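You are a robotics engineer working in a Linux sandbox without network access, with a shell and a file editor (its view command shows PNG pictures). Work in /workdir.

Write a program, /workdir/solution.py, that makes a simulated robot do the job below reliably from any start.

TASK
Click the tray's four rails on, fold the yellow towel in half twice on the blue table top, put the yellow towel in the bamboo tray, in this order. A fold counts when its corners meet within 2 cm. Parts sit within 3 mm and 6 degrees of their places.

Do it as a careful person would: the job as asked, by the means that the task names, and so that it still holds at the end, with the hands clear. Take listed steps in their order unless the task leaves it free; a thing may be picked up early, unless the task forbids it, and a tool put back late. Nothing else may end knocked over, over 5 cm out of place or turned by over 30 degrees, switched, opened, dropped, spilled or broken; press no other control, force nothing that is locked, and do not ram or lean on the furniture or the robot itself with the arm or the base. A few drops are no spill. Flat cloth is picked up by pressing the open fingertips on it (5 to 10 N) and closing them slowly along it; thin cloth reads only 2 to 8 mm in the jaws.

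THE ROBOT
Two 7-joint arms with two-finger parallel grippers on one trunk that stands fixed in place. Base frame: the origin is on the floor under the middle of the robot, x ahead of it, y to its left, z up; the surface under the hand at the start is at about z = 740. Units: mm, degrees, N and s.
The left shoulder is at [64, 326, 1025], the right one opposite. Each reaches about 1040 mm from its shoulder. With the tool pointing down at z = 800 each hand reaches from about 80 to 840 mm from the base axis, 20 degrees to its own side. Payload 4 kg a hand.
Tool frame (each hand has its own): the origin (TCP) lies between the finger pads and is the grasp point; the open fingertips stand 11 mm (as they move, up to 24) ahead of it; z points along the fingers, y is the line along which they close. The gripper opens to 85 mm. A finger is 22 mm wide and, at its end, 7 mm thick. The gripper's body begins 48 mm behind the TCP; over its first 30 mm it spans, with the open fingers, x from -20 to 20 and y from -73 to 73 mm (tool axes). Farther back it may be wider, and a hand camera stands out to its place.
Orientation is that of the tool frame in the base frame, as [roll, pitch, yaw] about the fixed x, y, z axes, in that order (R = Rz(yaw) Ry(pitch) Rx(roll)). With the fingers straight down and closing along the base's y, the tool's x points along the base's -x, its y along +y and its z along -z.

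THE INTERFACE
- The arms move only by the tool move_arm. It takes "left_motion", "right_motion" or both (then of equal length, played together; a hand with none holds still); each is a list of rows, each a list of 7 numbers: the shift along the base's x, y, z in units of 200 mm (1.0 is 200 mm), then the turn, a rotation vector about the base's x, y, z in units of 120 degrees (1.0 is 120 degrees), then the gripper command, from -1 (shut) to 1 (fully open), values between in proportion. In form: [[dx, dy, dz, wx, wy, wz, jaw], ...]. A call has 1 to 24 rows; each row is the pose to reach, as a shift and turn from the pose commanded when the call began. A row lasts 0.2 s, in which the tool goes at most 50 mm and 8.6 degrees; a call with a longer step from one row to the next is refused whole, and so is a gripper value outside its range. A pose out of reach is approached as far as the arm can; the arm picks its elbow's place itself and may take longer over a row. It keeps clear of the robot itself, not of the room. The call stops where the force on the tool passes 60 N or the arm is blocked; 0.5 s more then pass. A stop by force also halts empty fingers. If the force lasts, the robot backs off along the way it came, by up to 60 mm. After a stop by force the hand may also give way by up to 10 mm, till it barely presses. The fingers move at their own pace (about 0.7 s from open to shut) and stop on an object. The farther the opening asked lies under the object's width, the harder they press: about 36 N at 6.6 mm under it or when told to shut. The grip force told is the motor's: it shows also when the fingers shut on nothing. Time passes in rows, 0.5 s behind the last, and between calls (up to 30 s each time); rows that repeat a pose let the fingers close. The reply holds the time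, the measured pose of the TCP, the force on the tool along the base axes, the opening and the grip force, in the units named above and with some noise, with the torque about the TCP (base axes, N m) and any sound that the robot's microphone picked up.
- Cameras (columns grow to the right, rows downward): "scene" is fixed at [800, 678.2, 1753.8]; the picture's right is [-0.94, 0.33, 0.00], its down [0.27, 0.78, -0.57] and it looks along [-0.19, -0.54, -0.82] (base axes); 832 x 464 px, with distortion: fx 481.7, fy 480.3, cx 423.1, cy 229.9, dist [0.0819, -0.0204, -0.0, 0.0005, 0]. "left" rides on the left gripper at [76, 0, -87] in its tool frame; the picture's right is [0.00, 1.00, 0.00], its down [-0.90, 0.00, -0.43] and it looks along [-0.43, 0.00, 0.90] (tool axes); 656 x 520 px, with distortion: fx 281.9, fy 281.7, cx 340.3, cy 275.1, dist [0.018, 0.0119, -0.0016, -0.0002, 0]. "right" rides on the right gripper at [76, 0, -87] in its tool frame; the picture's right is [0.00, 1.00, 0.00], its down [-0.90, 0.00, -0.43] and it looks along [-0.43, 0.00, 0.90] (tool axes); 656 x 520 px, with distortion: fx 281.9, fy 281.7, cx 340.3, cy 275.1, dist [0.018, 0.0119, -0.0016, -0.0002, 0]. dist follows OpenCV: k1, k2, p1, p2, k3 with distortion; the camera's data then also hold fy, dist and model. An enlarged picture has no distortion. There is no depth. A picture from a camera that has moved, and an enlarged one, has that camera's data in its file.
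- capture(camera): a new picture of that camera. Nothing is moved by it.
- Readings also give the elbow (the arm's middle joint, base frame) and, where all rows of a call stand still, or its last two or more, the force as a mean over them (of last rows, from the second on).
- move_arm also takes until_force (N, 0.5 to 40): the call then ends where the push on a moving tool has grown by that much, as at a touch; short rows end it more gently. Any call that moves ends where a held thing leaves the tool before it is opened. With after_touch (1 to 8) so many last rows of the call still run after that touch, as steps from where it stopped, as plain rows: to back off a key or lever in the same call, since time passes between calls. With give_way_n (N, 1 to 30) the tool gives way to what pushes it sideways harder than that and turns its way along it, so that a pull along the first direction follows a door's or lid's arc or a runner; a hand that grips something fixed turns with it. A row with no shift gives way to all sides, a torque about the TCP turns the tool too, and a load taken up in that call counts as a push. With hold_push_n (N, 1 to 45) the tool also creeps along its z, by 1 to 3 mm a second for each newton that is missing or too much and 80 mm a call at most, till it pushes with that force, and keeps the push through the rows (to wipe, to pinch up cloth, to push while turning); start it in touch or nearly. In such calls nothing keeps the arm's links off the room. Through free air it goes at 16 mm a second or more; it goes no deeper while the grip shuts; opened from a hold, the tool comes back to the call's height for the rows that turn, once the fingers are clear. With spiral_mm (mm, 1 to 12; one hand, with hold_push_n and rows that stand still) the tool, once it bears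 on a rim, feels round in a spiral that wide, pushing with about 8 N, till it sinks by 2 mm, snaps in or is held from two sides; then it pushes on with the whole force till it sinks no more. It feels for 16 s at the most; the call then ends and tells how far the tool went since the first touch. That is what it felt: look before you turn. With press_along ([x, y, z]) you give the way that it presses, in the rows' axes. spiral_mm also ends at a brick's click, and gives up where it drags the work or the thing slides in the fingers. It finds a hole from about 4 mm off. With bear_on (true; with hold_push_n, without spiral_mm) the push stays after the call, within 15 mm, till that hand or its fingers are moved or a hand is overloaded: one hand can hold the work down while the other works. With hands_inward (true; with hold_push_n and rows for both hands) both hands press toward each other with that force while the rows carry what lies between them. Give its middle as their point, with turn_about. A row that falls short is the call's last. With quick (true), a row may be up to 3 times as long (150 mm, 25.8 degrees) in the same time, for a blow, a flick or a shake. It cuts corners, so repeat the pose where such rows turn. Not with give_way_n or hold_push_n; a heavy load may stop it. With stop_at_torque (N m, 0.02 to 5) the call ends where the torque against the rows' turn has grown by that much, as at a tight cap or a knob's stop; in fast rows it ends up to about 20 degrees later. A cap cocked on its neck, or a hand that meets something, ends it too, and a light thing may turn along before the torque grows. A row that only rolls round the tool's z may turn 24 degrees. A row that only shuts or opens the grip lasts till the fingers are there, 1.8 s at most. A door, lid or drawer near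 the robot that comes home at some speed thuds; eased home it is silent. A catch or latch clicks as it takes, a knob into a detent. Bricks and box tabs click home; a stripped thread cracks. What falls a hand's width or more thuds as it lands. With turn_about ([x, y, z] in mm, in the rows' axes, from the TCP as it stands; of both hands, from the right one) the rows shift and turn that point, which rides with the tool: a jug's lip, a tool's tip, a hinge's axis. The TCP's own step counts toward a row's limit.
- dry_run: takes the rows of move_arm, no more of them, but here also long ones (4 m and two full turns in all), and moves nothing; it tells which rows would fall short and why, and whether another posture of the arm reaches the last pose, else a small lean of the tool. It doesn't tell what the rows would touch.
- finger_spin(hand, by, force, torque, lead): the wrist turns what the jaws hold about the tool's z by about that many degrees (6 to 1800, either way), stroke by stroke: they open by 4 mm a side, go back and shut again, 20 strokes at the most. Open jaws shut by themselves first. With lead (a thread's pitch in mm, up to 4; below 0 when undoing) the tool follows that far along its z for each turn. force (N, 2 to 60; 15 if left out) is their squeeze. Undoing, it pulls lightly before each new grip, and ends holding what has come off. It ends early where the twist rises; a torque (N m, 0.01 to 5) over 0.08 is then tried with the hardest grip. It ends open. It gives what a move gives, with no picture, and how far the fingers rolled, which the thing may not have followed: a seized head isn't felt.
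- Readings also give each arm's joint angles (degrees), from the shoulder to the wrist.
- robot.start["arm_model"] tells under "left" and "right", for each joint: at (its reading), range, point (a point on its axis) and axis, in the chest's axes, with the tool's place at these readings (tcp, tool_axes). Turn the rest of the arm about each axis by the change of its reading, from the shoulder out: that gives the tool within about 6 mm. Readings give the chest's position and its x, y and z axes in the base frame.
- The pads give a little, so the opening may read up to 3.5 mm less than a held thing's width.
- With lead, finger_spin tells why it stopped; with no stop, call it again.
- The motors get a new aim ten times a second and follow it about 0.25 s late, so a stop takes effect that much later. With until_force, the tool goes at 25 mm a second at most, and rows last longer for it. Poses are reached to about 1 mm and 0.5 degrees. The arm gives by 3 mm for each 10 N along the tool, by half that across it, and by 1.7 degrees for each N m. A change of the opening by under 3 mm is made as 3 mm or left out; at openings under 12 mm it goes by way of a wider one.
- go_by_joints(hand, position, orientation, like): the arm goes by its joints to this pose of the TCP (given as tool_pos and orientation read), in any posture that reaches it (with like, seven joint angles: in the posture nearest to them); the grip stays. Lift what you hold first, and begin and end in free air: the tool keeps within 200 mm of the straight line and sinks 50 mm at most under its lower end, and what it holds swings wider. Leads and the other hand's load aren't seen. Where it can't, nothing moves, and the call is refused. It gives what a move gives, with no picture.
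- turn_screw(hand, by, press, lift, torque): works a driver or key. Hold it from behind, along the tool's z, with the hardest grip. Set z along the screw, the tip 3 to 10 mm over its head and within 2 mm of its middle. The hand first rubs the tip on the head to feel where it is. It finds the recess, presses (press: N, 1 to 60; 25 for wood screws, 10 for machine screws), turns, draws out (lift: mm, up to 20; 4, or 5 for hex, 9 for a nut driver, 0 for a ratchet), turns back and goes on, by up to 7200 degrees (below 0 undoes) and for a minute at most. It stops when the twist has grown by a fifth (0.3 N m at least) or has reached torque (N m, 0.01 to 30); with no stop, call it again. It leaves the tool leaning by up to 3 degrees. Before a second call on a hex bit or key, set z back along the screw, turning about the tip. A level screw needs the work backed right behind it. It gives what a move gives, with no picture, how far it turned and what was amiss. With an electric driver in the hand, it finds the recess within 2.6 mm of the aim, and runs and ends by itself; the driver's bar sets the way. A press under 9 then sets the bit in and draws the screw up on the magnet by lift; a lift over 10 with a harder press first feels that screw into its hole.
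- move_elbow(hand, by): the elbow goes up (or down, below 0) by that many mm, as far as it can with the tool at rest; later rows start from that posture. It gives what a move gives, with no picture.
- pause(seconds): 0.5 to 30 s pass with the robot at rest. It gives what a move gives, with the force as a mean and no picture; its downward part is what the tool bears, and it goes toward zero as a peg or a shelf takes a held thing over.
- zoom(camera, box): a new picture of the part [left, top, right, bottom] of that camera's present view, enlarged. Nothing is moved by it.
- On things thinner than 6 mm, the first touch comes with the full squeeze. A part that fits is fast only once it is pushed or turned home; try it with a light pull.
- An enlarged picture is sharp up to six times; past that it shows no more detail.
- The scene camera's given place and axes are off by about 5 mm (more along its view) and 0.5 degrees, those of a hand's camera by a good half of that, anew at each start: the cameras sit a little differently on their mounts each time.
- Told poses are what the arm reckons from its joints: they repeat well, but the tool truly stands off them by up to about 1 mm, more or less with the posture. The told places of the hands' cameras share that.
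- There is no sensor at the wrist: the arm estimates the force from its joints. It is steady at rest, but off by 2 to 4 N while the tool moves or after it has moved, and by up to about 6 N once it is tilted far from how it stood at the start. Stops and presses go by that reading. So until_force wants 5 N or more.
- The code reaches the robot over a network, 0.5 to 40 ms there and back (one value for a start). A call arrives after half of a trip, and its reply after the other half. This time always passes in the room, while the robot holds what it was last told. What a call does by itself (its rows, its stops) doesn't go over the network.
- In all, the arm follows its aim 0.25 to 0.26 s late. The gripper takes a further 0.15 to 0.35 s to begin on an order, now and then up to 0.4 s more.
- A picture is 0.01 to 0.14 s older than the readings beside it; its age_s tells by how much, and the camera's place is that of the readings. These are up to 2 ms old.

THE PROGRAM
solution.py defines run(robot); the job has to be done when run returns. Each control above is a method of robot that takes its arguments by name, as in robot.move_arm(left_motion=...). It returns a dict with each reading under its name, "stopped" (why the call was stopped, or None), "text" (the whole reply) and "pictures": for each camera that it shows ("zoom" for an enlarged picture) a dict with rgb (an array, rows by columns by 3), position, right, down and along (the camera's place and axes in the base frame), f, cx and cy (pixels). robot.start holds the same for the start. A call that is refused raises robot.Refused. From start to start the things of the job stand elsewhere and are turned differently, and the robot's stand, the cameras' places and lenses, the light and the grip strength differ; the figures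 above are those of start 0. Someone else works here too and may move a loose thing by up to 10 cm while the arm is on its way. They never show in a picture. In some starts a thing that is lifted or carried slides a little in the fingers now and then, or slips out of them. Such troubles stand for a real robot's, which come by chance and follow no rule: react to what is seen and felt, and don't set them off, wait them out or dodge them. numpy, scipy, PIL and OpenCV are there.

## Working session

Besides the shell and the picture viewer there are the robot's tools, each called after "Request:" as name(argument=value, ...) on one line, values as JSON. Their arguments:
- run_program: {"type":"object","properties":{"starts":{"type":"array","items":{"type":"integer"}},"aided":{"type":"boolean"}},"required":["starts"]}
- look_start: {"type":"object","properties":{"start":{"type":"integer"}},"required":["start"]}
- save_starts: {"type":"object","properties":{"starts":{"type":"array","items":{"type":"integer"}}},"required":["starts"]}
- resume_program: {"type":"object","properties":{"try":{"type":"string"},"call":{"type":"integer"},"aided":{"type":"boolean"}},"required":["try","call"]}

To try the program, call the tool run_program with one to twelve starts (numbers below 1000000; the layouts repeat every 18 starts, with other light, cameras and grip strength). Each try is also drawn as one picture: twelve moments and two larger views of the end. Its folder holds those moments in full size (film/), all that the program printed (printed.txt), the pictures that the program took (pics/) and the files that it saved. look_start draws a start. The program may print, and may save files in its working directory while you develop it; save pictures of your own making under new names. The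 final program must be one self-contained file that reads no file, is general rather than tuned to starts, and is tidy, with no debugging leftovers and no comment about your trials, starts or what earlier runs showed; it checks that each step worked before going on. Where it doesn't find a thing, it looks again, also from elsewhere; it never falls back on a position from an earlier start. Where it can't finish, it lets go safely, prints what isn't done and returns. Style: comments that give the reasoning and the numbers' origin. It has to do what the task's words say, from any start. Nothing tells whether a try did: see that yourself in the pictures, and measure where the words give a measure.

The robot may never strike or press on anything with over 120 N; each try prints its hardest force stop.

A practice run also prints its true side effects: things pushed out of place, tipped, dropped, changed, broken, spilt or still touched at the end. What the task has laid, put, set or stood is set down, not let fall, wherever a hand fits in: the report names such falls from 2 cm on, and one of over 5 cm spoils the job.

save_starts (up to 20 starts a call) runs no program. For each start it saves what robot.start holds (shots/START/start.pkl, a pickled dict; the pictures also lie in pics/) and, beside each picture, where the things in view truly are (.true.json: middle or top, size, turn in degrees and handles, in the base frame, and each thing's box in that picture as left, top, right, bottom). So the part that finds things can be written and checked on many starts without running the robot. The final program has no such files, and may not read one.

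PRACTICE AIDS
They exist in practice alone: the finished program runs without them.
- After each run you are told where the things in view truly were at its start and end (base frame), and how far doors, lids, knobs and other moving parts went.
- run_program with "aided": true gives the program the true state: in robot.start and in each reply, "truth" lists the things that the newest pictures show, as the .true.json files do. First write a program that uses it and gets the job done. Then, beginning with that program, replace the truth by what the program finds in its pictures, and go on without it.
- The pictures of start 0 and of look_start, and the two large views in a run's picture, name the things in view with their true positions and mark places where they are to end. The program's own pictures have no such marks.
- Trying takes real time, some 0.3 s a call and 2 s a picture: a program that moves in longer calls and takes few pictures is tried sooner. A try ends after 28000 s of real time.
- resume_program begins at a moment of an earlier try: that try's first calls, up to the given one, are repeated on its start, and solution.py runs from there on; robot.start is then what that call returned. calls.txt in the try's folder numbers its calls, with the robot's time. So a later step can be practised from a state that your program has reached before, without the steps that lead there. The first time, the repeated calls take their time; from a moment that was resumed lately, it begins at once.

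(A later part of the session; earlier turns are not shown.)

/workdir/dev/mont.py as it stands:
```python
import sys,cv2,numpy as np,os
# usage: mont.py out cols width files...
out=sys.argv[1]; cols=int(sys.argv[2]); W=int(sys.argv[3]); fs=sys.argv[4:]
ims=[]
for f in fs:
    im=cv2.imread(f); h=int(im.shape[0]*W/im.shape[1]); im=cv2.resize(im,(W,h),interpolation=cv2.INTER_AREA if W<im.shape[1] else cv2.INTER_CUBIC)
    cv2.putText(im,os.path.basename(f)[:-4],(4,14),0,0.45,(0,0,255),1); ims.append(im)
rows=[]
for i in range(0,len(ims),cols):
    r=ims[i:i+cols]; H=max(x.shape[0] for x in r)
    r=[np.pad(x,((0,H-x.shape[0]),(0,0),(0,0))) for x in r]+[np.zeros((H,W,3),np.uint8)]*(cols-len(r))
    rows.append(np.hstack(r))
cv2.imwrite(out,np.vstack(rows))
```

Request:
run_program(starts=[12,16])

```text
start 12: the program ran to its end; ended at 11 s after 10 calls; force stops 0; side effects: none; picture: runs/005_start12/film.png
truly, at the start (base frame, mm): bamboo tray middle [557.0, -399.0, 758.0], turned 103.0 degrees; long tray rail middle [626.0, 284.0, 753.0], turned -67.0 degrees; long tray rail middle [563.0, 366.0, 747.0], turned 90.0 degrees; short tray rail middle [606.0, 68.0, 747.0], turned -179.0 degrees; short tray rail middle [468.0, 121.0, 747.0], turned -110.0 degrees; yellow towel middle [626.0, -103.0, 759.0], its own corners [[580.0, 7.0, 741.0], [550.0, -140.0, 741.0], [728.0, -201.0, 741.0], [721.0, -1.0, 741.0]], 22% lying open; blue table top top [621.0, -115.0, 740.0], turned 90.0 degrees; bamboo tray top [557.0, -399.0, 748.0], turned -77.0 degrees; cutlery divider middle [461.0, 460.0, 795.0], turned -90.0 degrees; cutlery divider middle [425.0, 460.0, 795.0], turned -90.0 degrees
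truly, at the end (base frame, mm): bamboo tray middle [557.0, -399.0, 758.0], turned 103.0 degrees; long tray rail middle [626.0, 284.0, 753.0], turned -67.0 degrees; long tray rail middle [563.0, 366.0, 747.0], turned 90.0 degrees; short tray rail middle [606.0, 68.0, 747.0], turned -179.0 degrees; short tray rail middle [468.0, 121.0, 747.0], turned -110.0 degrees; yellow towel middle [626.0, -103.0, 759.0], its own corners [[580.0, 7.0, 741.0], [550.0, -140.0, 741.0], [728.0, -201.0, 741.0], [721.0, -1.0, 741.0]], 22% lying open; blue table top top [621.0, -115.0, 740.0], turned 90.0 degrees; bamboo tray top [557.0, -399.0, 748.0], turned -77.0 degrees; cutlery divider middle [461.0, 460.0, 795.0], turned -90.0 degrees; cutlery divider middle [425.0, 460.0, 795.0], turned -90.0 degrees; cutlery holder middle [558.0, 460.0, 784.0], turned -90.0 degrees; divider packing middle [443.0, 460.0, 752.0], turned -90.0 degrees; drain bung middle [363.0, 460.0, 751.0], turned -90.0 degrees; glass prong middle [491.0, 545.0, 801.0], turned -90.0 degrees; glass prong middle [535.0, 545.0, 801.0], turned -90.0 degrees; glass prong middle [447.0, 545.0, 801.0], turned -90.0 degrees
: joint 6, 7 at its end (1 is at the shoulder); short by 33.0 mm and 32.0 degrees; another posture of the arm reaches the last pose)', 'left hand would fall short': 'row 2, 3 (row 2: joint 6, 7 at its end (1 is at the shoulder); short by 33.0 mm and 32.0 degrees; another posture of the arm reaches the last pose)', 'pictures': {}}
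right [500, -200, 900] {'stopped': None, 'text': 'right hand would fall short: row 2, 3 (row 2: joint 6, 7 at its end (1 is at the shoulder); short by 35.0 mm and 40.0 degrees; another posture of the arm reaches the last pose)', 'right hand would fall short': 'row 2, 3 (row 2: joint 6, 7 at its end (1 is at the shoulder); short by 35.0 mm and 40.0 degrees; another posture of the arm reaches the last pose)', 'pictures': {}}
right [500, -200, 900] {'stopped': None, 'text': 'every row is in reach', 'every row is in reach': '', 'pictures': {}}
time_s: 2.6
left_tool_pos: [515.9, 70.6, 1201.7]
left_orientation: [180.0, 0.0, -180.0]
left_ft_force: [-0.6, 1.5, 1.9]
left_wrist_torque: [-0.06, 0.03, -0.27]
left_grip_width: 85.3
left_finger_force: 0.0
left_joint angles: [26.5, 36.2, -11.4, 26.6, 7.5, 117.5, 147.8]
left_elbow: [283.9, 225.0, 1364.9]
left hand out of reach, approached as far as the arm can: row 5 (row 5: joint 6 at its end (1 is at the shoulder); short by 43.0 mm and 0.0 degrees)
right_tool_pos: [480.1, -255.3, 1036.5]
right_orientation: [-180.0, 0.1, 180.0]
right_ft_force: [0.3, 0.1, -0.4]
right_wrist_torque: [-0.02, 0.03, 0.03]
right_grip_width: 85.3
right_finger_force: 0.1
right_joint angles: [-34.2, 36.4, -77.5, 86.6, 35.6, 85.3, 136.3]
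right_elbow: [256.0, -476.0, 1367.0]
left joints allow a turn about the tool's z of: [30.0, -330.0]
chest position: [-0.0, 0.0, 1024.7]
chest axes: [[1.0, 0.0, 0.0], [0.0, 1.0, 0.0], [0.0, 0.0, 1.0]]
time_s: 10.7
left_tool_pos: [500.1, 200.3, 999.9]
left_orientation: [180.0, 0.1, 0.1]
left_ft_force: [-1.2, 0.5, 0.4]
left_wrist_torque: [0.02, -0.21, 0.01]
left_grip_width: 85.3
left_finger_force: 0.2
left_joint angles: [45.4, 26.4, 44.5, 87.7, -19.0, 73.7, 1.4]
left_elbow: [198.9, 199.1, 1400.1]
right_tool_pos: [480.0, -255.4, 1036.5]
right_orientation: [-180.0, 0.1, 180.0]
right_ft_force: [0.5, 0.5, -0.4]
right_wrist_torque: [-0.09, 0.05, -0.02]
right_grip_width: 85.3
right_finger_force: 0.0
right_joint angles: [-34.3, 36.4, -77.5, 86.6, 35.6, 85.3, 136.4]
right_elbow: [256.0, -476.0, 1367.0]
chest position: [-0.0, 0.0, 1024.7]
chest axes: [[1.0, 0.0, 0.0], [0.0, 1.0, 0.0], [0.0, 0.0, 1.0]]

start 16: the program ran to its end; ended at 12 s after 10 calls; force stops 0; side effects: none; picture: runs/005_start16/film.png
truly, at the start (base frame, mm): bamboo tray middle [559.0, -289.0, 758.0], turned -170.0 degrees; long tray rail middle [569.0, 462.0, 747.0], turned 51.0 degrees; long tray rail middle [594.0, 332.0, 747.0], turned -82.0 degrees; short tray rail middle [625.0, 254.0, 747.0], turned -175.0 degrees; short tray rail middle [521.0, 112.0, 747.0], turned -116.0 degrees; yellow towel middle [729.0, -12.0, 759.0], its own corners [[663.0, 98.0, 741.0], [650.0, -60.0, 741.0], [835.0, -84.0, 744.0], [811.0, 103.0, 741.0]], 25% lying open; blue table top top [721.0, -15.0, 740.0], turned 90.0 degrees; bamboo tray top [559.0, -289.0, 748.0], turned 10.0 degrees; cutlery divider middle [525.0, 560.0, 795.0], turned -90.0 degrees; cutlery divider middle [561.0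, 560.0, 795.0], turned -90.0 degrees; drain bung middle [463.0, 560.0, 751.0], turned -90.0 degrees; divider packing middle [543.0, 560.0, 752.0], turned -90.0 degrees; cutlery holder middle [658.0, 560.0, 784.0], turned -90.0 degrees
truly, at the end (base frame, mm): bamboo tray middle [559.0, -289.0, 758.0], turned -170.0 degrees; long tray rail middle [569.0, 462.0, 747.0], turned 51.0 degrees; long tray rail middle [594.0, 332.0, 747.0], turned -82.0 degrees; short tray rail middle [625.0, 254.0, 747.0], turned -175.0 degrees; short tray rail middle [521.0, 112.0, 747.0], turned -116.0 degrees; yellow towel middle [729.0, -12.0, 759.0], its own corners [[663.0, 98.0, 741.0], [650.0, -60.0, 741.0], [835.0, -84.0, 744.0], [811.0, 103.0, 741.0]], 25% lying open; blue table top top [721.0, -15.0, 740.0], turned 90.0 degrees; bamboo tray top [559.0, -289.0, 748.0], turned 10.0 degrees; cutlery divider middle [525.0, 560.0, 795.0], turned -90.0 degrees; cutlery divider middle [561.0, 560.0, 795.0], turned -90.0 degrees; drain bung middle [463.0, 560.0, 751.0], turned -90.0 degrees; divider packing middle [543.0, 560.0, 752.0], turned -90.0 degrees
 2: joint 6, 7 at its end (1 is at the shoulder); short by 45.0 mm and 41.0 degrees; another posture of the arm reaches the last pose)', 'left hand would fall short': 'row 2, 3 (row 2: joint 6, 7 at its end (1 is at the shoulder); short by 45.0 mm and 41.0 degrees; another posture of the arm reaches the last pose)', 'pictures': {}}
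right [500, -200, 900] {'stopped': None, 'text': 'right hand would fall short: row 2, 3 (row 2: joint 6, 7 at its end (1 is at the shoulder); short by 39.0 mm and 32.0 degrees; another posture of the arm reaches the last pose)', 'right hand would fall short': 'row 2, 3 (row 2: joint 6, 7 at its end (1 is at the shoulder); short by 39.0 mm and 32.0 degrees; another posture of the arm reaches the last pose)', 'pictures': {}}
right [500, -200, 900] {'stopped': None, 'text': 'every row is in reach', 'every row is in reach': '', 'pictures': {}}
time_s: 3.9
left_tool_pos: [524.1, 119.3, 1214.6]
left_orientation: [-179.7, 0.2, 179.9]
left_ft_force: [-0.6, 0.0, -0.3]
left_wrist_torque: [-0.1, -0.03, 0.12]
left_grip_width: 85.2
left_finger_force: 0.1
left_joint angles: [24.1, 33.1, -0.1, 29.0, -0.1, 117.5, 155.8]
left_elbow: [271.7, 240.9, 1377.0]
left hand out of reach, approached as far as the arm can: row 6 (row 6: joint 6 at its end (1 is at the shoulder); short by 18.0 mm and 0.0 degrees)
right_tool_pos: [429.2, -164.9, 1085.5]
right_orientation: [180.0, 0.0, 180.0]
right_ft_force: [-0.1, -1.1, 0.9]
right_wrist_torque: [0.21, -0.05, -0.01]
right_grip_width: 85.2
right_finger_force: 0.0
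right_joint angles: [-8.7, 17.7, -45.0, 83.6, 12.4, 83.9, 143.6]
right_elbow: [180.9, -356.2, 1426.9]
left joints allow a turn about the tool's z of: [20.0, -330.0]
chest position: [0.1, 0.0, 1024.7]
chest axes: [[1.0, 0.0, 0.0], [0.0, 1.0, 0.0], [0.0, 0.0, 1.0]]
time_s: 12.4
left_tool_pos: [500.3, 199.9, 1000.1]
left_orientation: [179.9, 0.2, -0.2]
left_ft_force: [0.4, -1.3, 2.3]
left_wrist_torque: [0.21, 0.05, 0.26]
left_grip_width: 85.2
left_finger_force: 0.0
left_joint angles: [44.6, 26.2, 43.3, 87.6, -18.5, 73.7, 1.2]
left_elbow: [200.1, 202.0, 1399.8]
right_tool_pos: [429.2, -164.9, 1085.5]
right_orientation: [180.0, 0.0, 180.0]
right_ft_force: [-0.4, 0.1, 2.3]
right_wrist_torque: [0.02, -0.11, -0.04]
right_grip_width: 85.2
right_finger_force: 0.0
right_joint angles: [-8.7, 17.7, -45.0, 83.6, 12.4, 83.9, 143.6]
right_elbow: [180.9, -356.2, 1426.9]
chest position: [0.1, 0.0, 1024.7]
chest axes: [[1.0, 0.0, 0.0], [0.0, 1.0, 0.0], [0.0, 0.0, 1.0]]
```

```bash
cd /workdir; d=$(ls -d runs/* | tail -1); cat $d/printed.txt | grep -v "^right_\|chest" | cut -c1-700; python3 dev/mont.py pics/a.png 3 600 shots/{12,16,4,13,14,6}/pics/000_left.png
```

```text
left [500, 100, 900] {'stopped': None, 'text': 'every row is in reach', 'every row is in reach': '', 'pictures': {}}
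left [550, 50, 1280] {'stopped': None, 'text': 'left hand would fall short: row 3 (row 3: joint 6 at its end (1 is at the shoulder); short by 104.0 mm and 0.0 degrees; no clear posture reaches the last pose from here; it does with the tool turned by [0.0, -30.0, 0.0] degrees about the base axes)', 'left hand would fall short': 'row 3 (row 3: joint 6 at its end (1 is at the shoulder); short by 104.0 mm and 0.0 degrees; no clear posture reaches the last pose from here; it does with the tool turned by [0.0, -30.0, 0.0] degrees about the base axes)', 'pictures': {}}
left [550, 50, 1280] {'stopped': None, 'text': 'every row is in reach', 'every row is in reach': '', 'pictures': {}}
left [530, -100, 1000] {'stopped': None, 'text': 'every row is in reach', 'every row is in reach': '', 'pictures': {}}
left [500, 200, 900] {'stopped': None, 'text': 'every row is in reach', 'every row is in reach': '', 'pictures': {}}
left [500, 200, 900] {'stopped': None, 'text': 'left hand would fall short: row 2, 3 (row 2: joint 6, 7 at its end (1 is at the shoulder); short by 45.0 mm and 41.0 degrees; another posture of the arm reaches the last pose)', 'left hand would fall short': 'row 2, 3 (row 2: joint 6, 7 at its end (1 is at the shoulder); short by 45.0 mm and 41.0 degrees; another posture of the arm reaches the last pose)', 'pictures': {}}
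right [500, -200, 900] {'stopped': None, 'text': 'right hand would fall short: row 2, 3 (row 2: joint 6, 7 at its end (1 is at the shoulder); short by 39.0 mm and 32.0 degrees; another posture of the arm reaches the last pose)', 'right hand would fall short': 'row 2, 3 (row 2: joint 6, 7 at its end (1 is at the shoulder); short by 39.0 mm and 32.0 degrees; another posture of the arm reaches the last pose)', 'pictures': {}}
right [500, -200, 900] {'stopped': None, 'text': 'every row is in reach', 'every row is in reach': '', 'pictures': {}}
time_s: 3.9
left_tool_pos: [524.1, 119.3, 1214.6]
left_orientation: [-179.7, 0.2, 179.9]
left_ft_force: [-0.6, 0.0, -0.3]
left_wrist_torque: [-0.1, -0.03, 0.12]
left_grip_width: 85.2
left_finger_force: 0.1
left_joint angles: [24.1, 33.1, -0.1, 29.0, -0.1, 117.5, 155.8]
left_elbow: [271.7, 240.9, 1377.0]
left hand out of reach, approached as far as the arm can: row 6 (row 6: joint 6 at its end (1 is at the shoulder); short by 18.0 mm and 0.0 degrees)
left joints allow a turn about the tool's z of: [20.0, -330.0]
time_s: 12.4
left_tool_pos: [500.3, 199.9, 1000.1]
left_orientation: [179.9, 0.2, -0.2]
left_ft_force: [0.4, -1.3, 2.3]
left_wrist_torque: [0.21, 0.05, 0.26]
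left_grip_width: 85.2
left_finger_force: 0.0
left_joint angles: [44.6, 26.2, 43.3, 87.6, -18.5, 73.7, 1.2]
left_elbow: [200.1, 202.0, 1399.8]
```

View /workdir/pics/a.png

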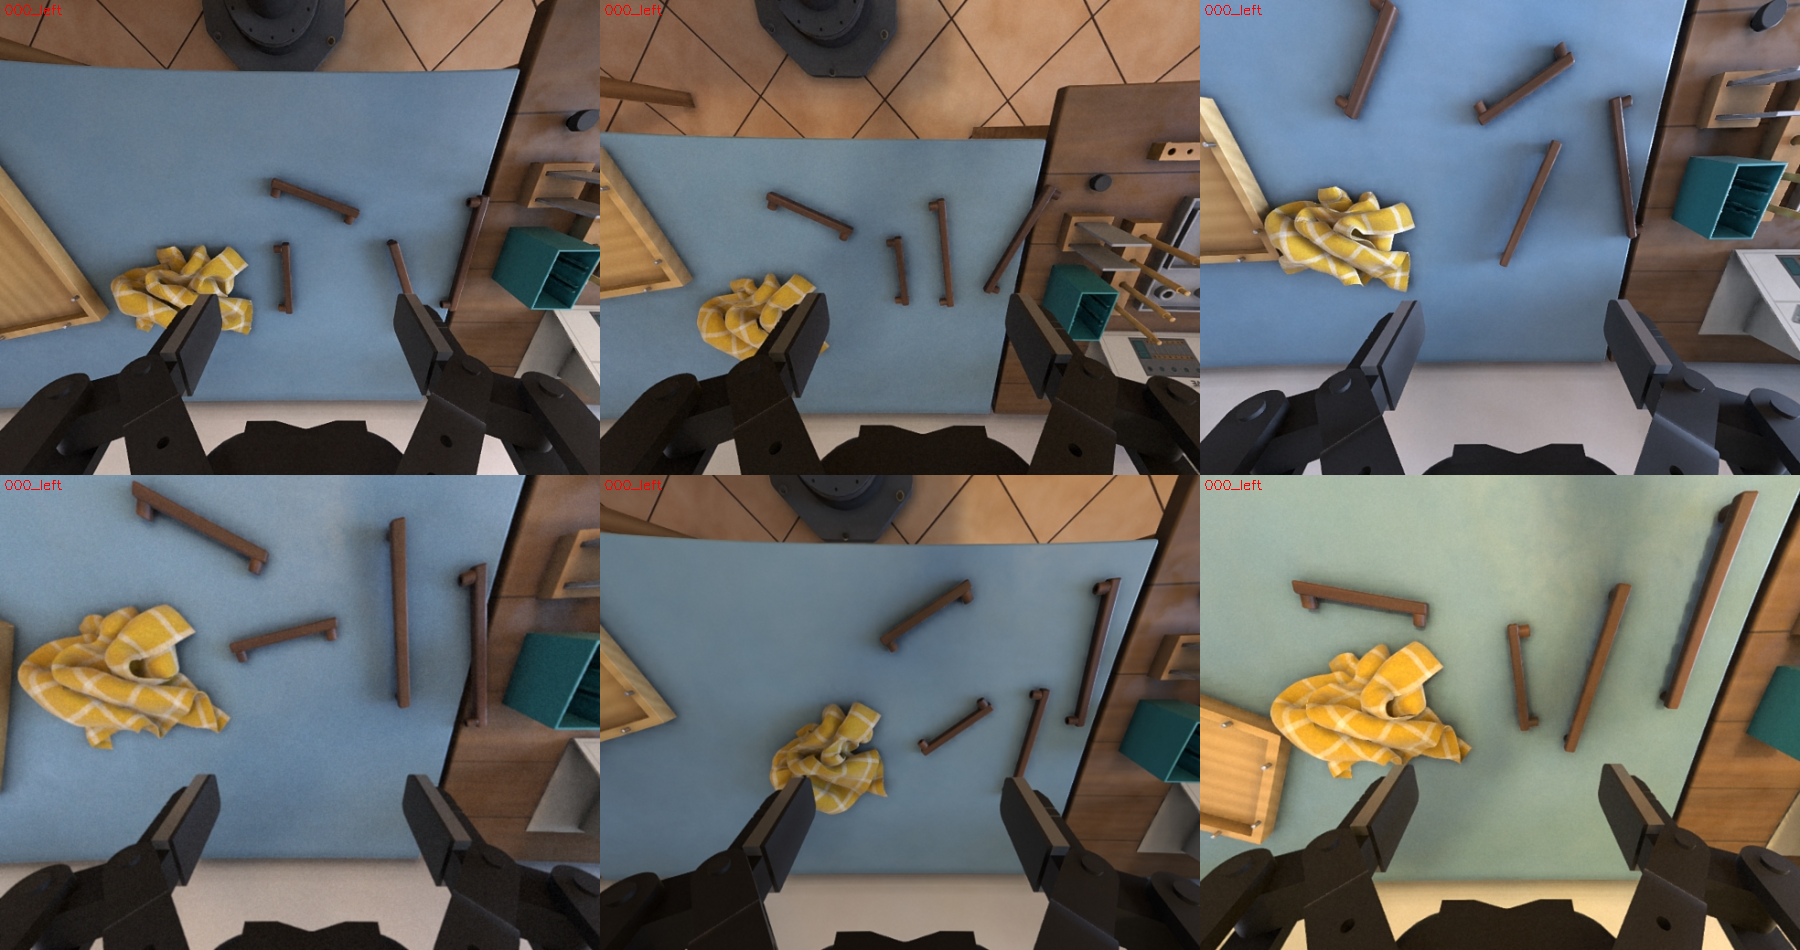

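```bash
cd /workdir && cat > dev/lib.py <<'EOF'
import cv2
import numpy as np
from scipy import ndimage
from scipy.optimize import least_squares
from scipy.spatial.transform import Rotation

HANDS = ("left", "right")
OTHER = {"left": "right", "right": "left"}
SIDE = {"left": 1.0, "right": -1.0}
SHOULDER = {"left": np.array([64.0, 326.0, 1025.0]), "right": np.array([64.0, -326.0, 1025.0])}
WRIST = 310.0        # TCP to the wrist's centre, from the arm model
REACH = 705.0        # shoulder to wrist: 735 with a straight elbow, less a margin
TIP = 24.0           # nearly shut fingertips stand this far ahead of the TCP
TABLE_Z = 740.0


class Stuck(Exception):
    """A step could not be done; the text says which."""


def unit(v):
    v = np.asarray(v, float)
    return v / max(np.linalg.norm(v), 1e-9)


def way(deg):
    return np.array([np.cos(np.radians(deg)), np.sin(np.radians(deg))])


def angle(v):
    return float(np.degrees(np.arctan2(v[1], v[0])))


def wrap(deg, period=360.0):
    return (deg + period / 2) % period - period / 2


def across(v):
    return np.array([-v[1], v[0]])


def at(xy, z):
    return np.array([xy[0], xy[1], z], float)


def dist(a, b):
    return float(np.linalg.norm(np.asarray(a, float) - np.asarray(b, float)))


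# ---------------------------------------------------------------- the arms

def pose(point, heading, lean=(0.0, 0.0), opening=85.0):
    """A hand's state as [x, y, z, heading, lean x, lean y, opening].

    heading is the compass direction of the tool's x (the camera's side) with the fingers
    down; it is never wrapped, so that paths keep off the wrist's stop at about +-180.
    lean then tips the fingers toward that level direction by its length in degrees."""
    return np.array([*point, heading, *lean, opening], float)


def swing(lean):
    return Rotation.from_rotvec([lean[1], -lean[0], 0.0], degrees=True).as_matrix()


def axes(q):
    c, s = way(q[3])
    return swing(q[4:6]) @ np.array([[c, s, 0.0], [s, -c, 0.0], [0.0, 0.0, -1.0]])


def changed(q, point=None, heading=None, lean=None, opening=None, shift=(0, 0, 0)):
    return pose((q[:3] if point is None else np.asarray(point, float)) + shift,
                q[3] if heading is None else heading, q[4:6] if lean is None else lean,
                q[6] if opening is None else opening)


def tip_of(q):
    return q[:3] + TIP * axes(q)[:, 2]


def tip_pose(tip, heading, lean=(0.0, 0.0), opening=85.0):
    """The pose that has the shut fingertips at that point."""
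    q = pose(tip, heading, lean, opening)
    q[:3] -= TIP * axes(q)[:, 2]
    return q


def stretch(hand, q):
    return dist(q[:3] - WRIST * axes(q)[:, 2], SHOULDER[hand])


def outward(hand, point):
    return angle(np.asarray(point[:2]) - SHOULDER[hand][:2])


def heading_near(hand, point, heading, period=360.0):
    """The same heading, counted from the middle of the wrist's range (camera outward)."""
    middle = outward(hand, point)
    return middle + wrap(heading - middle, period)


class Arms:
    def __init__(self, robot):
        self.robot = robot
        self.reply = robot.start
        self.q = {h: pose((0, 0, 0), -180.0 * SIDE[h]) for h in HANDS}
        self.sounds = ""
        self.take(robot.start)

    def take(self, reply):
        """Rows are relative, so each call starts from the pose that was last measured."""
        self.reply = reply
        for h in HANDS:
            R = Rotation.from_euler("xyz", reply[h + "_orientation"], degrees=True).as_matrix()
            lean = unit(R[:2, 2]) * np.degrees(np.arccos(np.clip(-R[2, 2], -1, 1)))
            heading = angle((swing(lean).T @ R)[:2, 0])
            old = self.q[h]
            self.q[h] = pose(reply[h + "_tool_pos"], old[3] + wrap(heading - old[3]), lean, old[6])
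        return reply

    def width(self, hand):
        return self.reply[hand + "_grip_width"]

    def force(self, hand):
        return np.array(self.reply[hand + "_ft_force"], float)

    def rows(self, hand, states):
        start = self.q[hand]
        return [[*((q[:3] - start[:3]) / 200.0),
                 *(Rotation.from_matrix(axes(q) @ axes(start).T).as_rotvec(degrees=True) / 120.0),
                 float(np.clip(q[6] / 42.5 - 1, -1, 1))] for q in states]

    def move(self, step=42.0, turn=7.5, rest=0, **goals):
        """Go through one pose or a list of poses for each hand named, in rows of at most
        step mm and turn degrees; other keywords go to move_arm."""
        paths = {h: np.atleast_2d(goals.pop(h)) for h in HANDS if h in goals}
        states = {h: [] for h in paths}
        last = {h: self.q[h] for h in paths}
        for k in range(len(next(iter(paths.values())))):
            gaps = [paths[h][k] - last[h] for h in paths]
            n = int(np.ceil(max(max(np.linalg.norm(g[:3]) / step, np.linalg.norm(g[3:6]) / turn, 1)
                                for g in gaps)))
            for h, gap in zip(paths, gaps):
                states[h] += [last[h] + gap * (i + 1) / n for i in range(n)]
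                last[h] = paths[h][k]
        for h in paths:
            states[h] += [last[h]] * rest
        total = len(states[h])
        size = int(np.ceil(total / np.ceil(total / 20)))
        for i in range(0, total, size):
            part = {h: states[h][i:i + size] for h in paths}
            reply = self.robot.move_arm(**{h + "_motion": self.rows(h, part[h]) for h in paths}, **goals)
            for h in paths:
                self.q[h] = part[h][-1].copy()
            self.take(reply)
            if reply["stopped"] or "out of reach" in reply["text"]:
                return False
        return True

    def grip(self, hand, opening):
        return self.move(**{hand: changed(self.q[hand], opening=opening)})


# ---------------------------------------------------------------- the cameras

class View:
    """A picture with its camera: maps between the base frame and pixels."""

    def __init__(self, picture):
        self.rgb = np.ascontiguousarray(picture["rgb"])
        self.place = np.array(picture["position"], float)
        self.R = np.array([picture["right"], picture["down"], picture["along"]], float)
        self.K = np.array([[picture["f"], 0, picture["cx"]],
                           [0, picture.get("fy", picture["f"]), picture["cy"]], [0, 0, 1.0]])
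        self.lens = np.array(picture.get("dist", np.zeros(5)), float)

    def pixels(self, points):
        c = (np.asarray(points, float) - self.place) @ self.R.T
        depth = np.maximum(c[..., 2], 1e-3)
        x, y = np.clip(c[..., 0] / depth, -2.5, 2.5), np.clip(c[..., 1] / depth, -2.5, 2.5)
        k1, k2, p1, p2, k3 = self.lens
        r2 = x * x + y * y
        near = np.minimum(r2, 2.6)      # the lens polynomial only holds within the picture
        radial = 1 + near * (k1 + near * (k2 + near * k3))
        u = x * radial + 2 * p1 * x * y + p2 * (r2 + 2 * x * x)
        v = y * radial + 2 * p2 * x * y + p1 * (r2 + 2 * y * y)
        return np.stack([u * self.K[0, 0] + self.K[0, 2], v * self.K[1, 1] + self.K[1, 2]], -1)

    def rays(self, pixels):
        flat = cv2.undistortPoints(np.asarray(pixels, float).reshape(-1, 1, 2), self.K, self.lens)[:, 0]
        return np.column_stack([flat, np.ones(len(flat))]) @ self.R

    def on_level(self, pixels, z):
        rays = self.rays(pixels)
        return self.place + rays * ((z - self.place[2]) / rays[:, 2])[:, None]

    def sample(self, points, image=None):
        uv = self.pixels(points).astype(np.float32)
        return cv2.remap(self.rgb if image is None else image, uv[..., 0], uv[..., 1], cv2.INTER_LINEAR)


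def grid(centre, heading, half, z, cell):
    """Points of a level rectangle; rows run along heading, columns to its left."""
    u = np.arange(-half[0], half[0] + cell / 2, cell)[:, None, None]
    v = np.arange(-half[1], half[1] + cell / 2, cell)[None, :, None]
    return at(centre, z) + u * at(way(heading), 0) + v * at(across(way(heading)), 0)
EOF
cat > dev/dbg.py <<'EOF'


# ---- development only
import time as _time, pickle as _pickle, json as _json
_LOG = open('log.txt', 'w')
def log(*a):
    with np.printoptions(precision=1, suppress=True, linewidth=200):
        print(*a, file=_LOG, flush=True)
def truth(r, name):
    return [t for t in r.get('truth', []) if name in t['name'] and 'centre' in t]
EOF
cat > dev/e4.py <<'EOF'
def run(robot):
    A = Arms(robot)
    tray = truth(robot.start,'bamboo')[0]; c=np.array(tray['centre'][:2]); yaw=tray['yaw']
    log(tray)
    for hd in (180,90,0,-90):
        A.move(right=pose(at(c,980),hd)); log(A.q['right'], A.reply['right_joint angles'])
        robot.capture(camera='right')
    # close to a pin
    p = c+106*way(yaw)+95*across(way(yaw))
    A.move(right=pose(at(p-60*way(-30),850),-30))
    v=View(robot.capture(camera='right')['pictures']['right'])
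    u=v.pixels(at(p,770)); robot.zoom(camera='right',box=[u[0]-55,u[1]-44,u[0]+55,u[1]+44])
    A.move(right=pose(at(p-60*way(-30),830),-30+180,way(-30)*45))
    v=View(robot.capture(camera='right')['pictures']['right'])
    u=v.pixels(at(p,770)); log(u); robot.zoom(camera='right',box=[u[0]-55,u[1]-44,u[0]+55,u[1]+44])
    A.move(right=pose([450,-250,1000],0))
    # rail
    c=np.array([460,184]); 
    A.move(left=pose(at(c,900),-99,opening=40)); robot.capture(camera='left')
    A.move(left=pose(at(c,767),-99,opening=40)); robot.capture(camera='left')
    A.grip('left',0); log(A.width('left'),A.q['left'],A.force('left'))
    A.move(left=pose(at(c,950),-99,opening=0)); robot.capture(camera='left')
    A.move(left=pose([480,60,1000],-99,opening=0))
    A.move(left=pose([480,60,1000],-180,(0,-45),opening=0),right=pose([480,-40,1110],0,(0,45),40)); log(A.q, A.reply['text'])
    r=robot.capture(camera='right'); log(truth(r,'rail')); robot.capture(camera='scene')
EOF
cat dev/lib.py dev/dbg.py dev/e4.py > solution.py
```

```text
(no output)
```

Request:
run_program(starts=[0], aided=true)

```text
start 0: the program ran to its end; ended at 36 s after 28 calls; force stops 0; side effects: linen rail1 is still touched; picture: runs/006_start0/film.png
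truly, at the start (base frame, mm): bamboo tray middle [610.0, -247.0, 758.0], turned 133.0 degrees; long tray rail middle [459.0, 405.0, 747.0], turned 127.0 degrees; long tray rail middle [460.0, 184.0, 747.0], turned -9.0 degrees; short tray rail middle [704.0, 421.0, 747.0], turned 152.0 degrees; short tray rail middle [584.0, 247.0, 747.0], turned -49.0 degrees; yellow towel middle [619.0, 59.0, 760.0], its own corners [[558.0, 159.0, 741.0], [555.0, 16.0, 741.0], [733.0, -3.0, 741.0], [679.0, 187.0, 741.0]], 22% lying open; blue table top top [670.0, 35.0, 740.0], turned 90.0 degrees; bamboo tray top [610.0, -247.0, 748.0], turned -47.0 degrees; cutlery divider middle [475.0, 610.0, 795.0], turned -90.0 degrees; cutlery divider middle [511.0, 610.0, 795.0], turned -90.0 degrees; divider packing middle [493.0, 610.0, 752.0], turned -90.0 degrees; drain bung middle [413.0, 610.0, 751.0], turned -90.0 degrees
truly, at the end (base frame, mm): bamboo tray middle [610.0, -247.0, 758.0], turned 133.0 degrees; long tray rail middle [459.0, 405.0, 747.0], turned 127.0 degrees; long tray rail middle [479.0, 43.0, 991.0], turned 90.0 degrees; short tray rail middle [704.0, 421.0, 747.0], turned 152.0 degrees; short tray rail middle [584.0, 247.0, 747.0], turned -49.0 degrees; yellow towel middle [619.0, 59.0, 760.0], its own corners [[558.0, 159.0, 741.0], [555.0, 16.0, 741.0], [733.0, -3.0, 741.0], [679.0, 187.0, 741.0]], 22% lying open; blue table top top [670.0, 35.0, 740.0], turned 90.0 degrees; bamboo tray top [610.0, -247.0, 748.0], turned -47.0 degrees
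```

```bash
cd /workdir; d=$(ls -d runs/* | tail -1); ls $d; cat $d/log.txt | cut -c1-300 | grep -v "chest\|torque"; python3 dev/mont.py pics/a.png 4 450 $(ls $d/pics/*.png | grep -v /000_ )
```

```text
calls.txt
film
film.png
log.txt
pics
printed.txt
solution.py
{'name': 'bamboo tray', 'centre': [610.0, -247.0, 758.0], 'size': [226.0, 300.0, 36.0], 'yaw': 133.0, 'tilt': 0, 'foot_top_z': [740.0, 776.0]}
[ 610.3 -247.6  980.1  180.1   -0.1    0.3   85. ] [-8.2, 40.7, -33.6, 66.0, 21.3, 79.2, 157.3]
[ 609.9 -246.7  979.8   89.9   -0.2    0.    85. ] [1.9, 37.5, -12.9, 66.4, 8.0, 77.2, 75.9]
[ 609.7 -246.9  980.    -0.1    0.1    0.3   85. ] [12.2, 36.4, 7.4, 67.4, -4.8, 76.4, -5.2]
[ 610.2 -246.8  980.6  -89.9    0.1    0.3   85. ] [23.3, 38.0, 29.3, 67.8, -18.2, 78.4, -85.6]
[341.2 266.9]
13.0 [459.8 184.6 767.2 -99.1   0.2  -0.    0. ] [-1.7  0.2 -1.1]
{'left': array([ 479.9,   60.8, 1000.5, -179.9,   -0.2,  -45. ,    0. ]), 'right': array([ 480.1,  -40. , 1110.3,    0.1,   -0.3,   44.8,   40. ])} time_s: 36.3
left_tool_pos: [479.9, 60.8, 1000.5]
left_orientation: [-135.0, -0.2, -180.0]
left_ft_force: [-2.9, 0.9, -2.3]
left_grip_width: 13.0
left_finger_force: 35.8
left_joint angles: [141.4, -72.2, 74.5, 104.3, 51.9, 57.8, 113.4]
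left_elbow: [378.0, 570.8, 1158.9]
right_tool_pos: [480.1, -40.0, 1110.3]
right_orientation: [-135.2, 0.2, 0.2]
right_ft_force: [-2.1, -0.2, -0.4]
right_grip_width: 40.3
right_finger_force: 0.1
right_joint angles: [20.3, 17.8, 14.7, 90.4, -51.5, 74.5, 9.2]
right_elbow: [183.9, -290.0, 1424.9]
left joints allow a turn about the tool's z of: [70.0, -360.0]
right joints allow a turn about the tool's z of: [190.0, -170.0]
[{'name': 'long tray rail', 'centre': [459.0, 405.0, 747.0], 'size': [15.0, 210.0, 26.0], 'yaw': 127.0, 'tilt': 90, 'foot_top_z': [740.0, 755.0]}, {'name': 'long tray rail', 'centre': [479.0, 43.0, 991.0], 'size': [15.0, 210.0, 26.0], 'yaw': 90.0, 'tilt': 135, 'foot_top_z': [976.0, 1005.0]}, {'name'
```

View /workdir/pics/a.png

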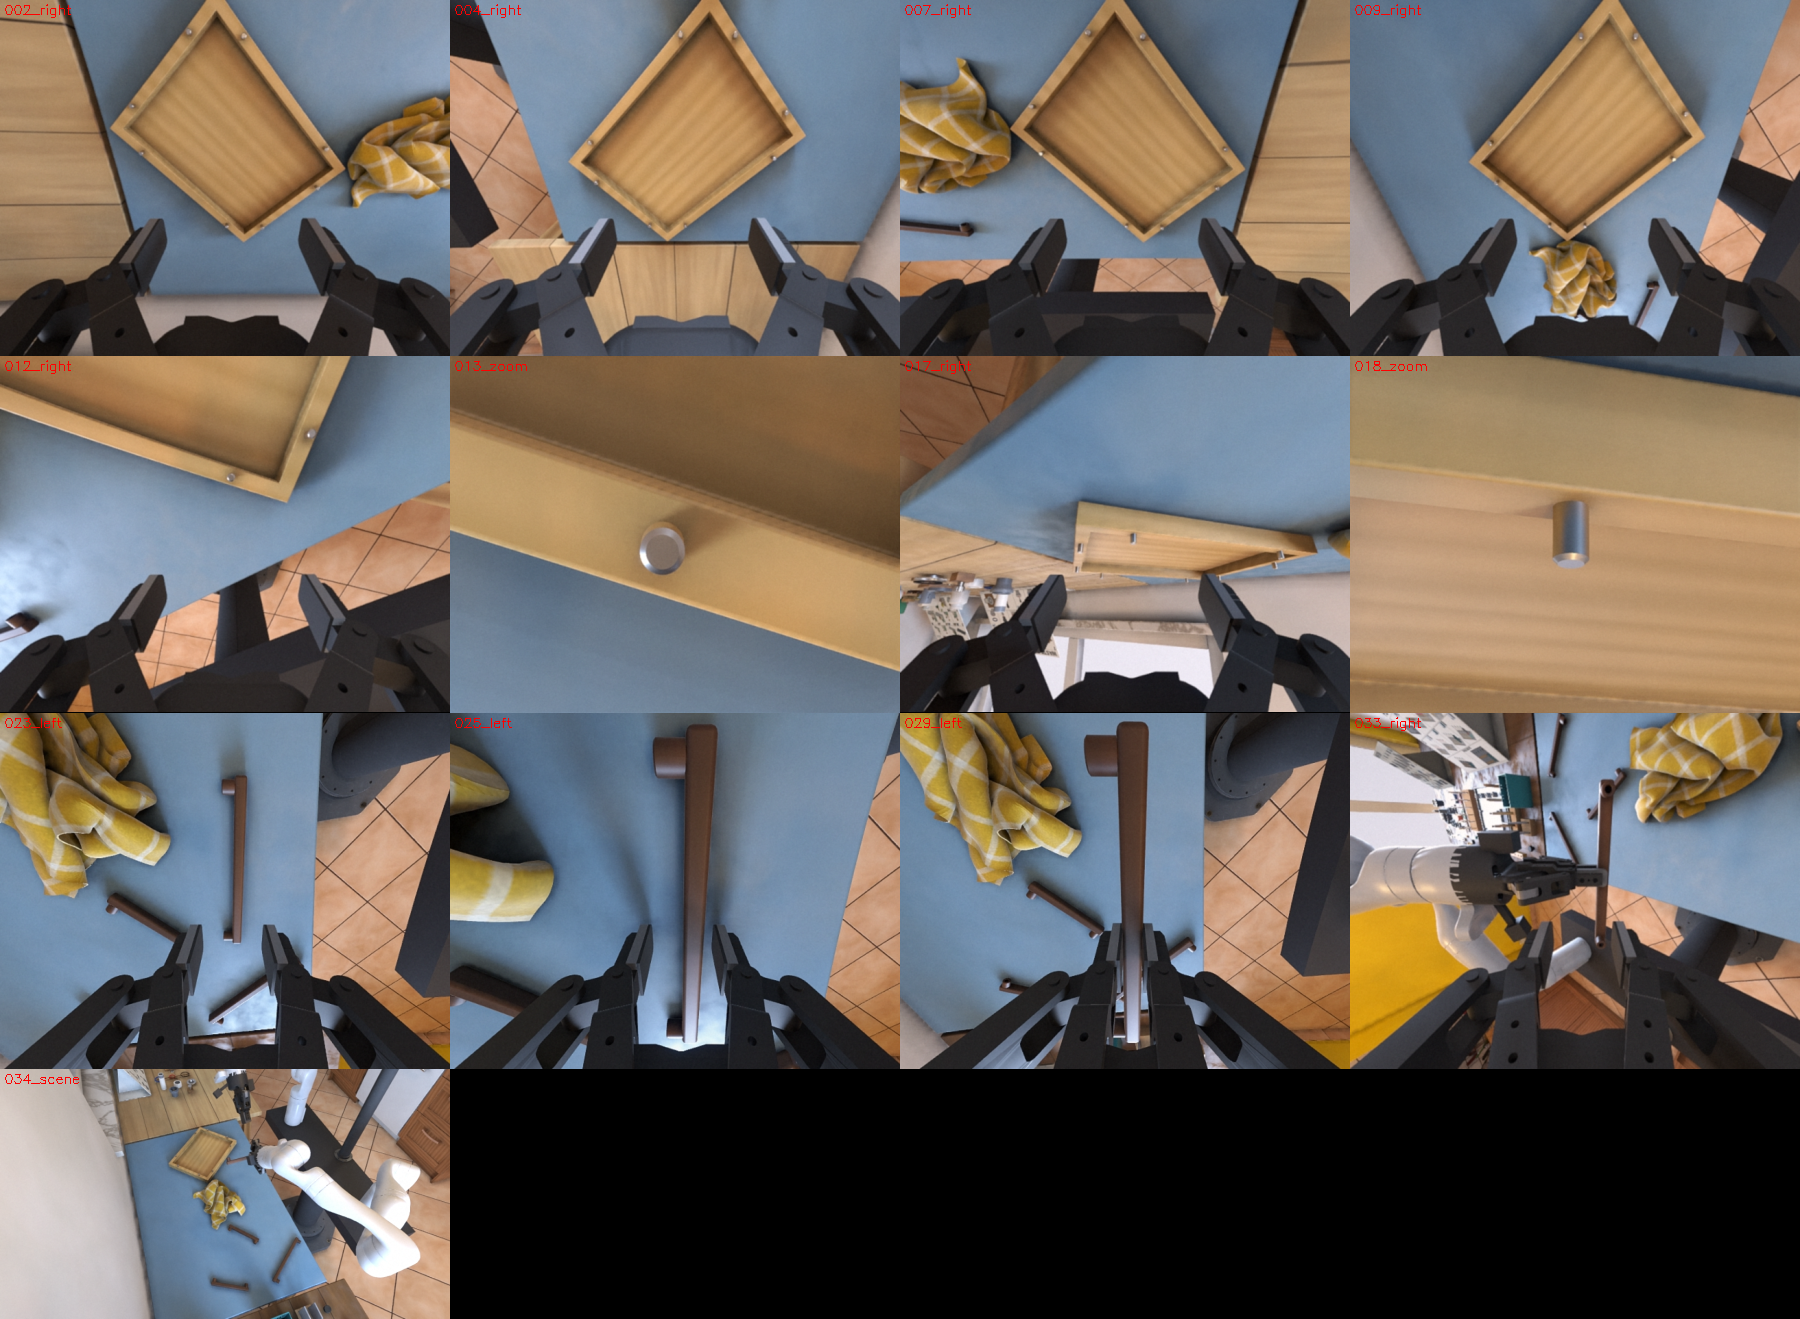

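```bash
cd /workdir && cat > dev/off.py <<'EOF'
import json,glob,os,sys,pickle
import cv2,numpy as np
np.set_printoptions(precision=1,suppress=True,linewidth=200)
def loadpic(png):
    d=json.load(open(png[:-4]+'.json')); d['rgb']=cv2.imread(png)[...,::-1].copy(); return d
def show(name,ims,cols=3):
    ims=[(im if im.ndim==3 else np.dstack([im]*3)) for im in ims]
    ims=[(im*255 if im.dtype==bool else im).astype(np.uint8) for im in ims]
    H=max(i.shape[0] for i in ims); W=max(i.shape[1] for i in ims)
    ims=[np.pad(i,((0,H-i.shape[0]),(0,W-i.shape[1]),(0,0))) for i in ims]
    cols=min(cols,len(ims))
    ims+= [np.zeros((H,W,3),np.uint8)]*(-len(ims)%cols)
    cv2.imwrite('/workdir/pics/'+name+'.png',np.vstack([np.hstack(ims[i:i+cols]) for i in range(0,len(ims),cols)])[...,::-1])
EOF
cat > /tmp/t.py <<'EOF'
import sys; sys.path.insert(0,'/workdir/dev')
from off import *; from lib import *
D='/workdir/runs/006_start0/pics/'
ims=[]
for n in ('002','004','007','009'):
    v=View(loadpic(D+n+'_right.png'))
    im=v.sample(grid([610,-247],133,(125,165),766,0.5))
    for a,b in ((113,150),(99,136)):
        cv2.rectangle(im,(330-2*b,250-2*a),(330+2*b,250+2*a),(255,0,0),1)
    ims.append(im)
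v=View(loadpic(D+'025_left.png'))
im=v.sample(grid([460,184],-9,(40,120),755,0.2))
for k in range(0,1200,50): cv2.line(im,(k,0),(k,10),(255,255,255),1)
for k in range(0,400,50): cv2.line(im,(0,k),(10,k),(255,255,255),1)
ims.append(im[:,:661]); ims.append(im[:,540:])
show('a',ims,2)
EOF
python3 /tmp/t.py
```

```text
(no output)
```

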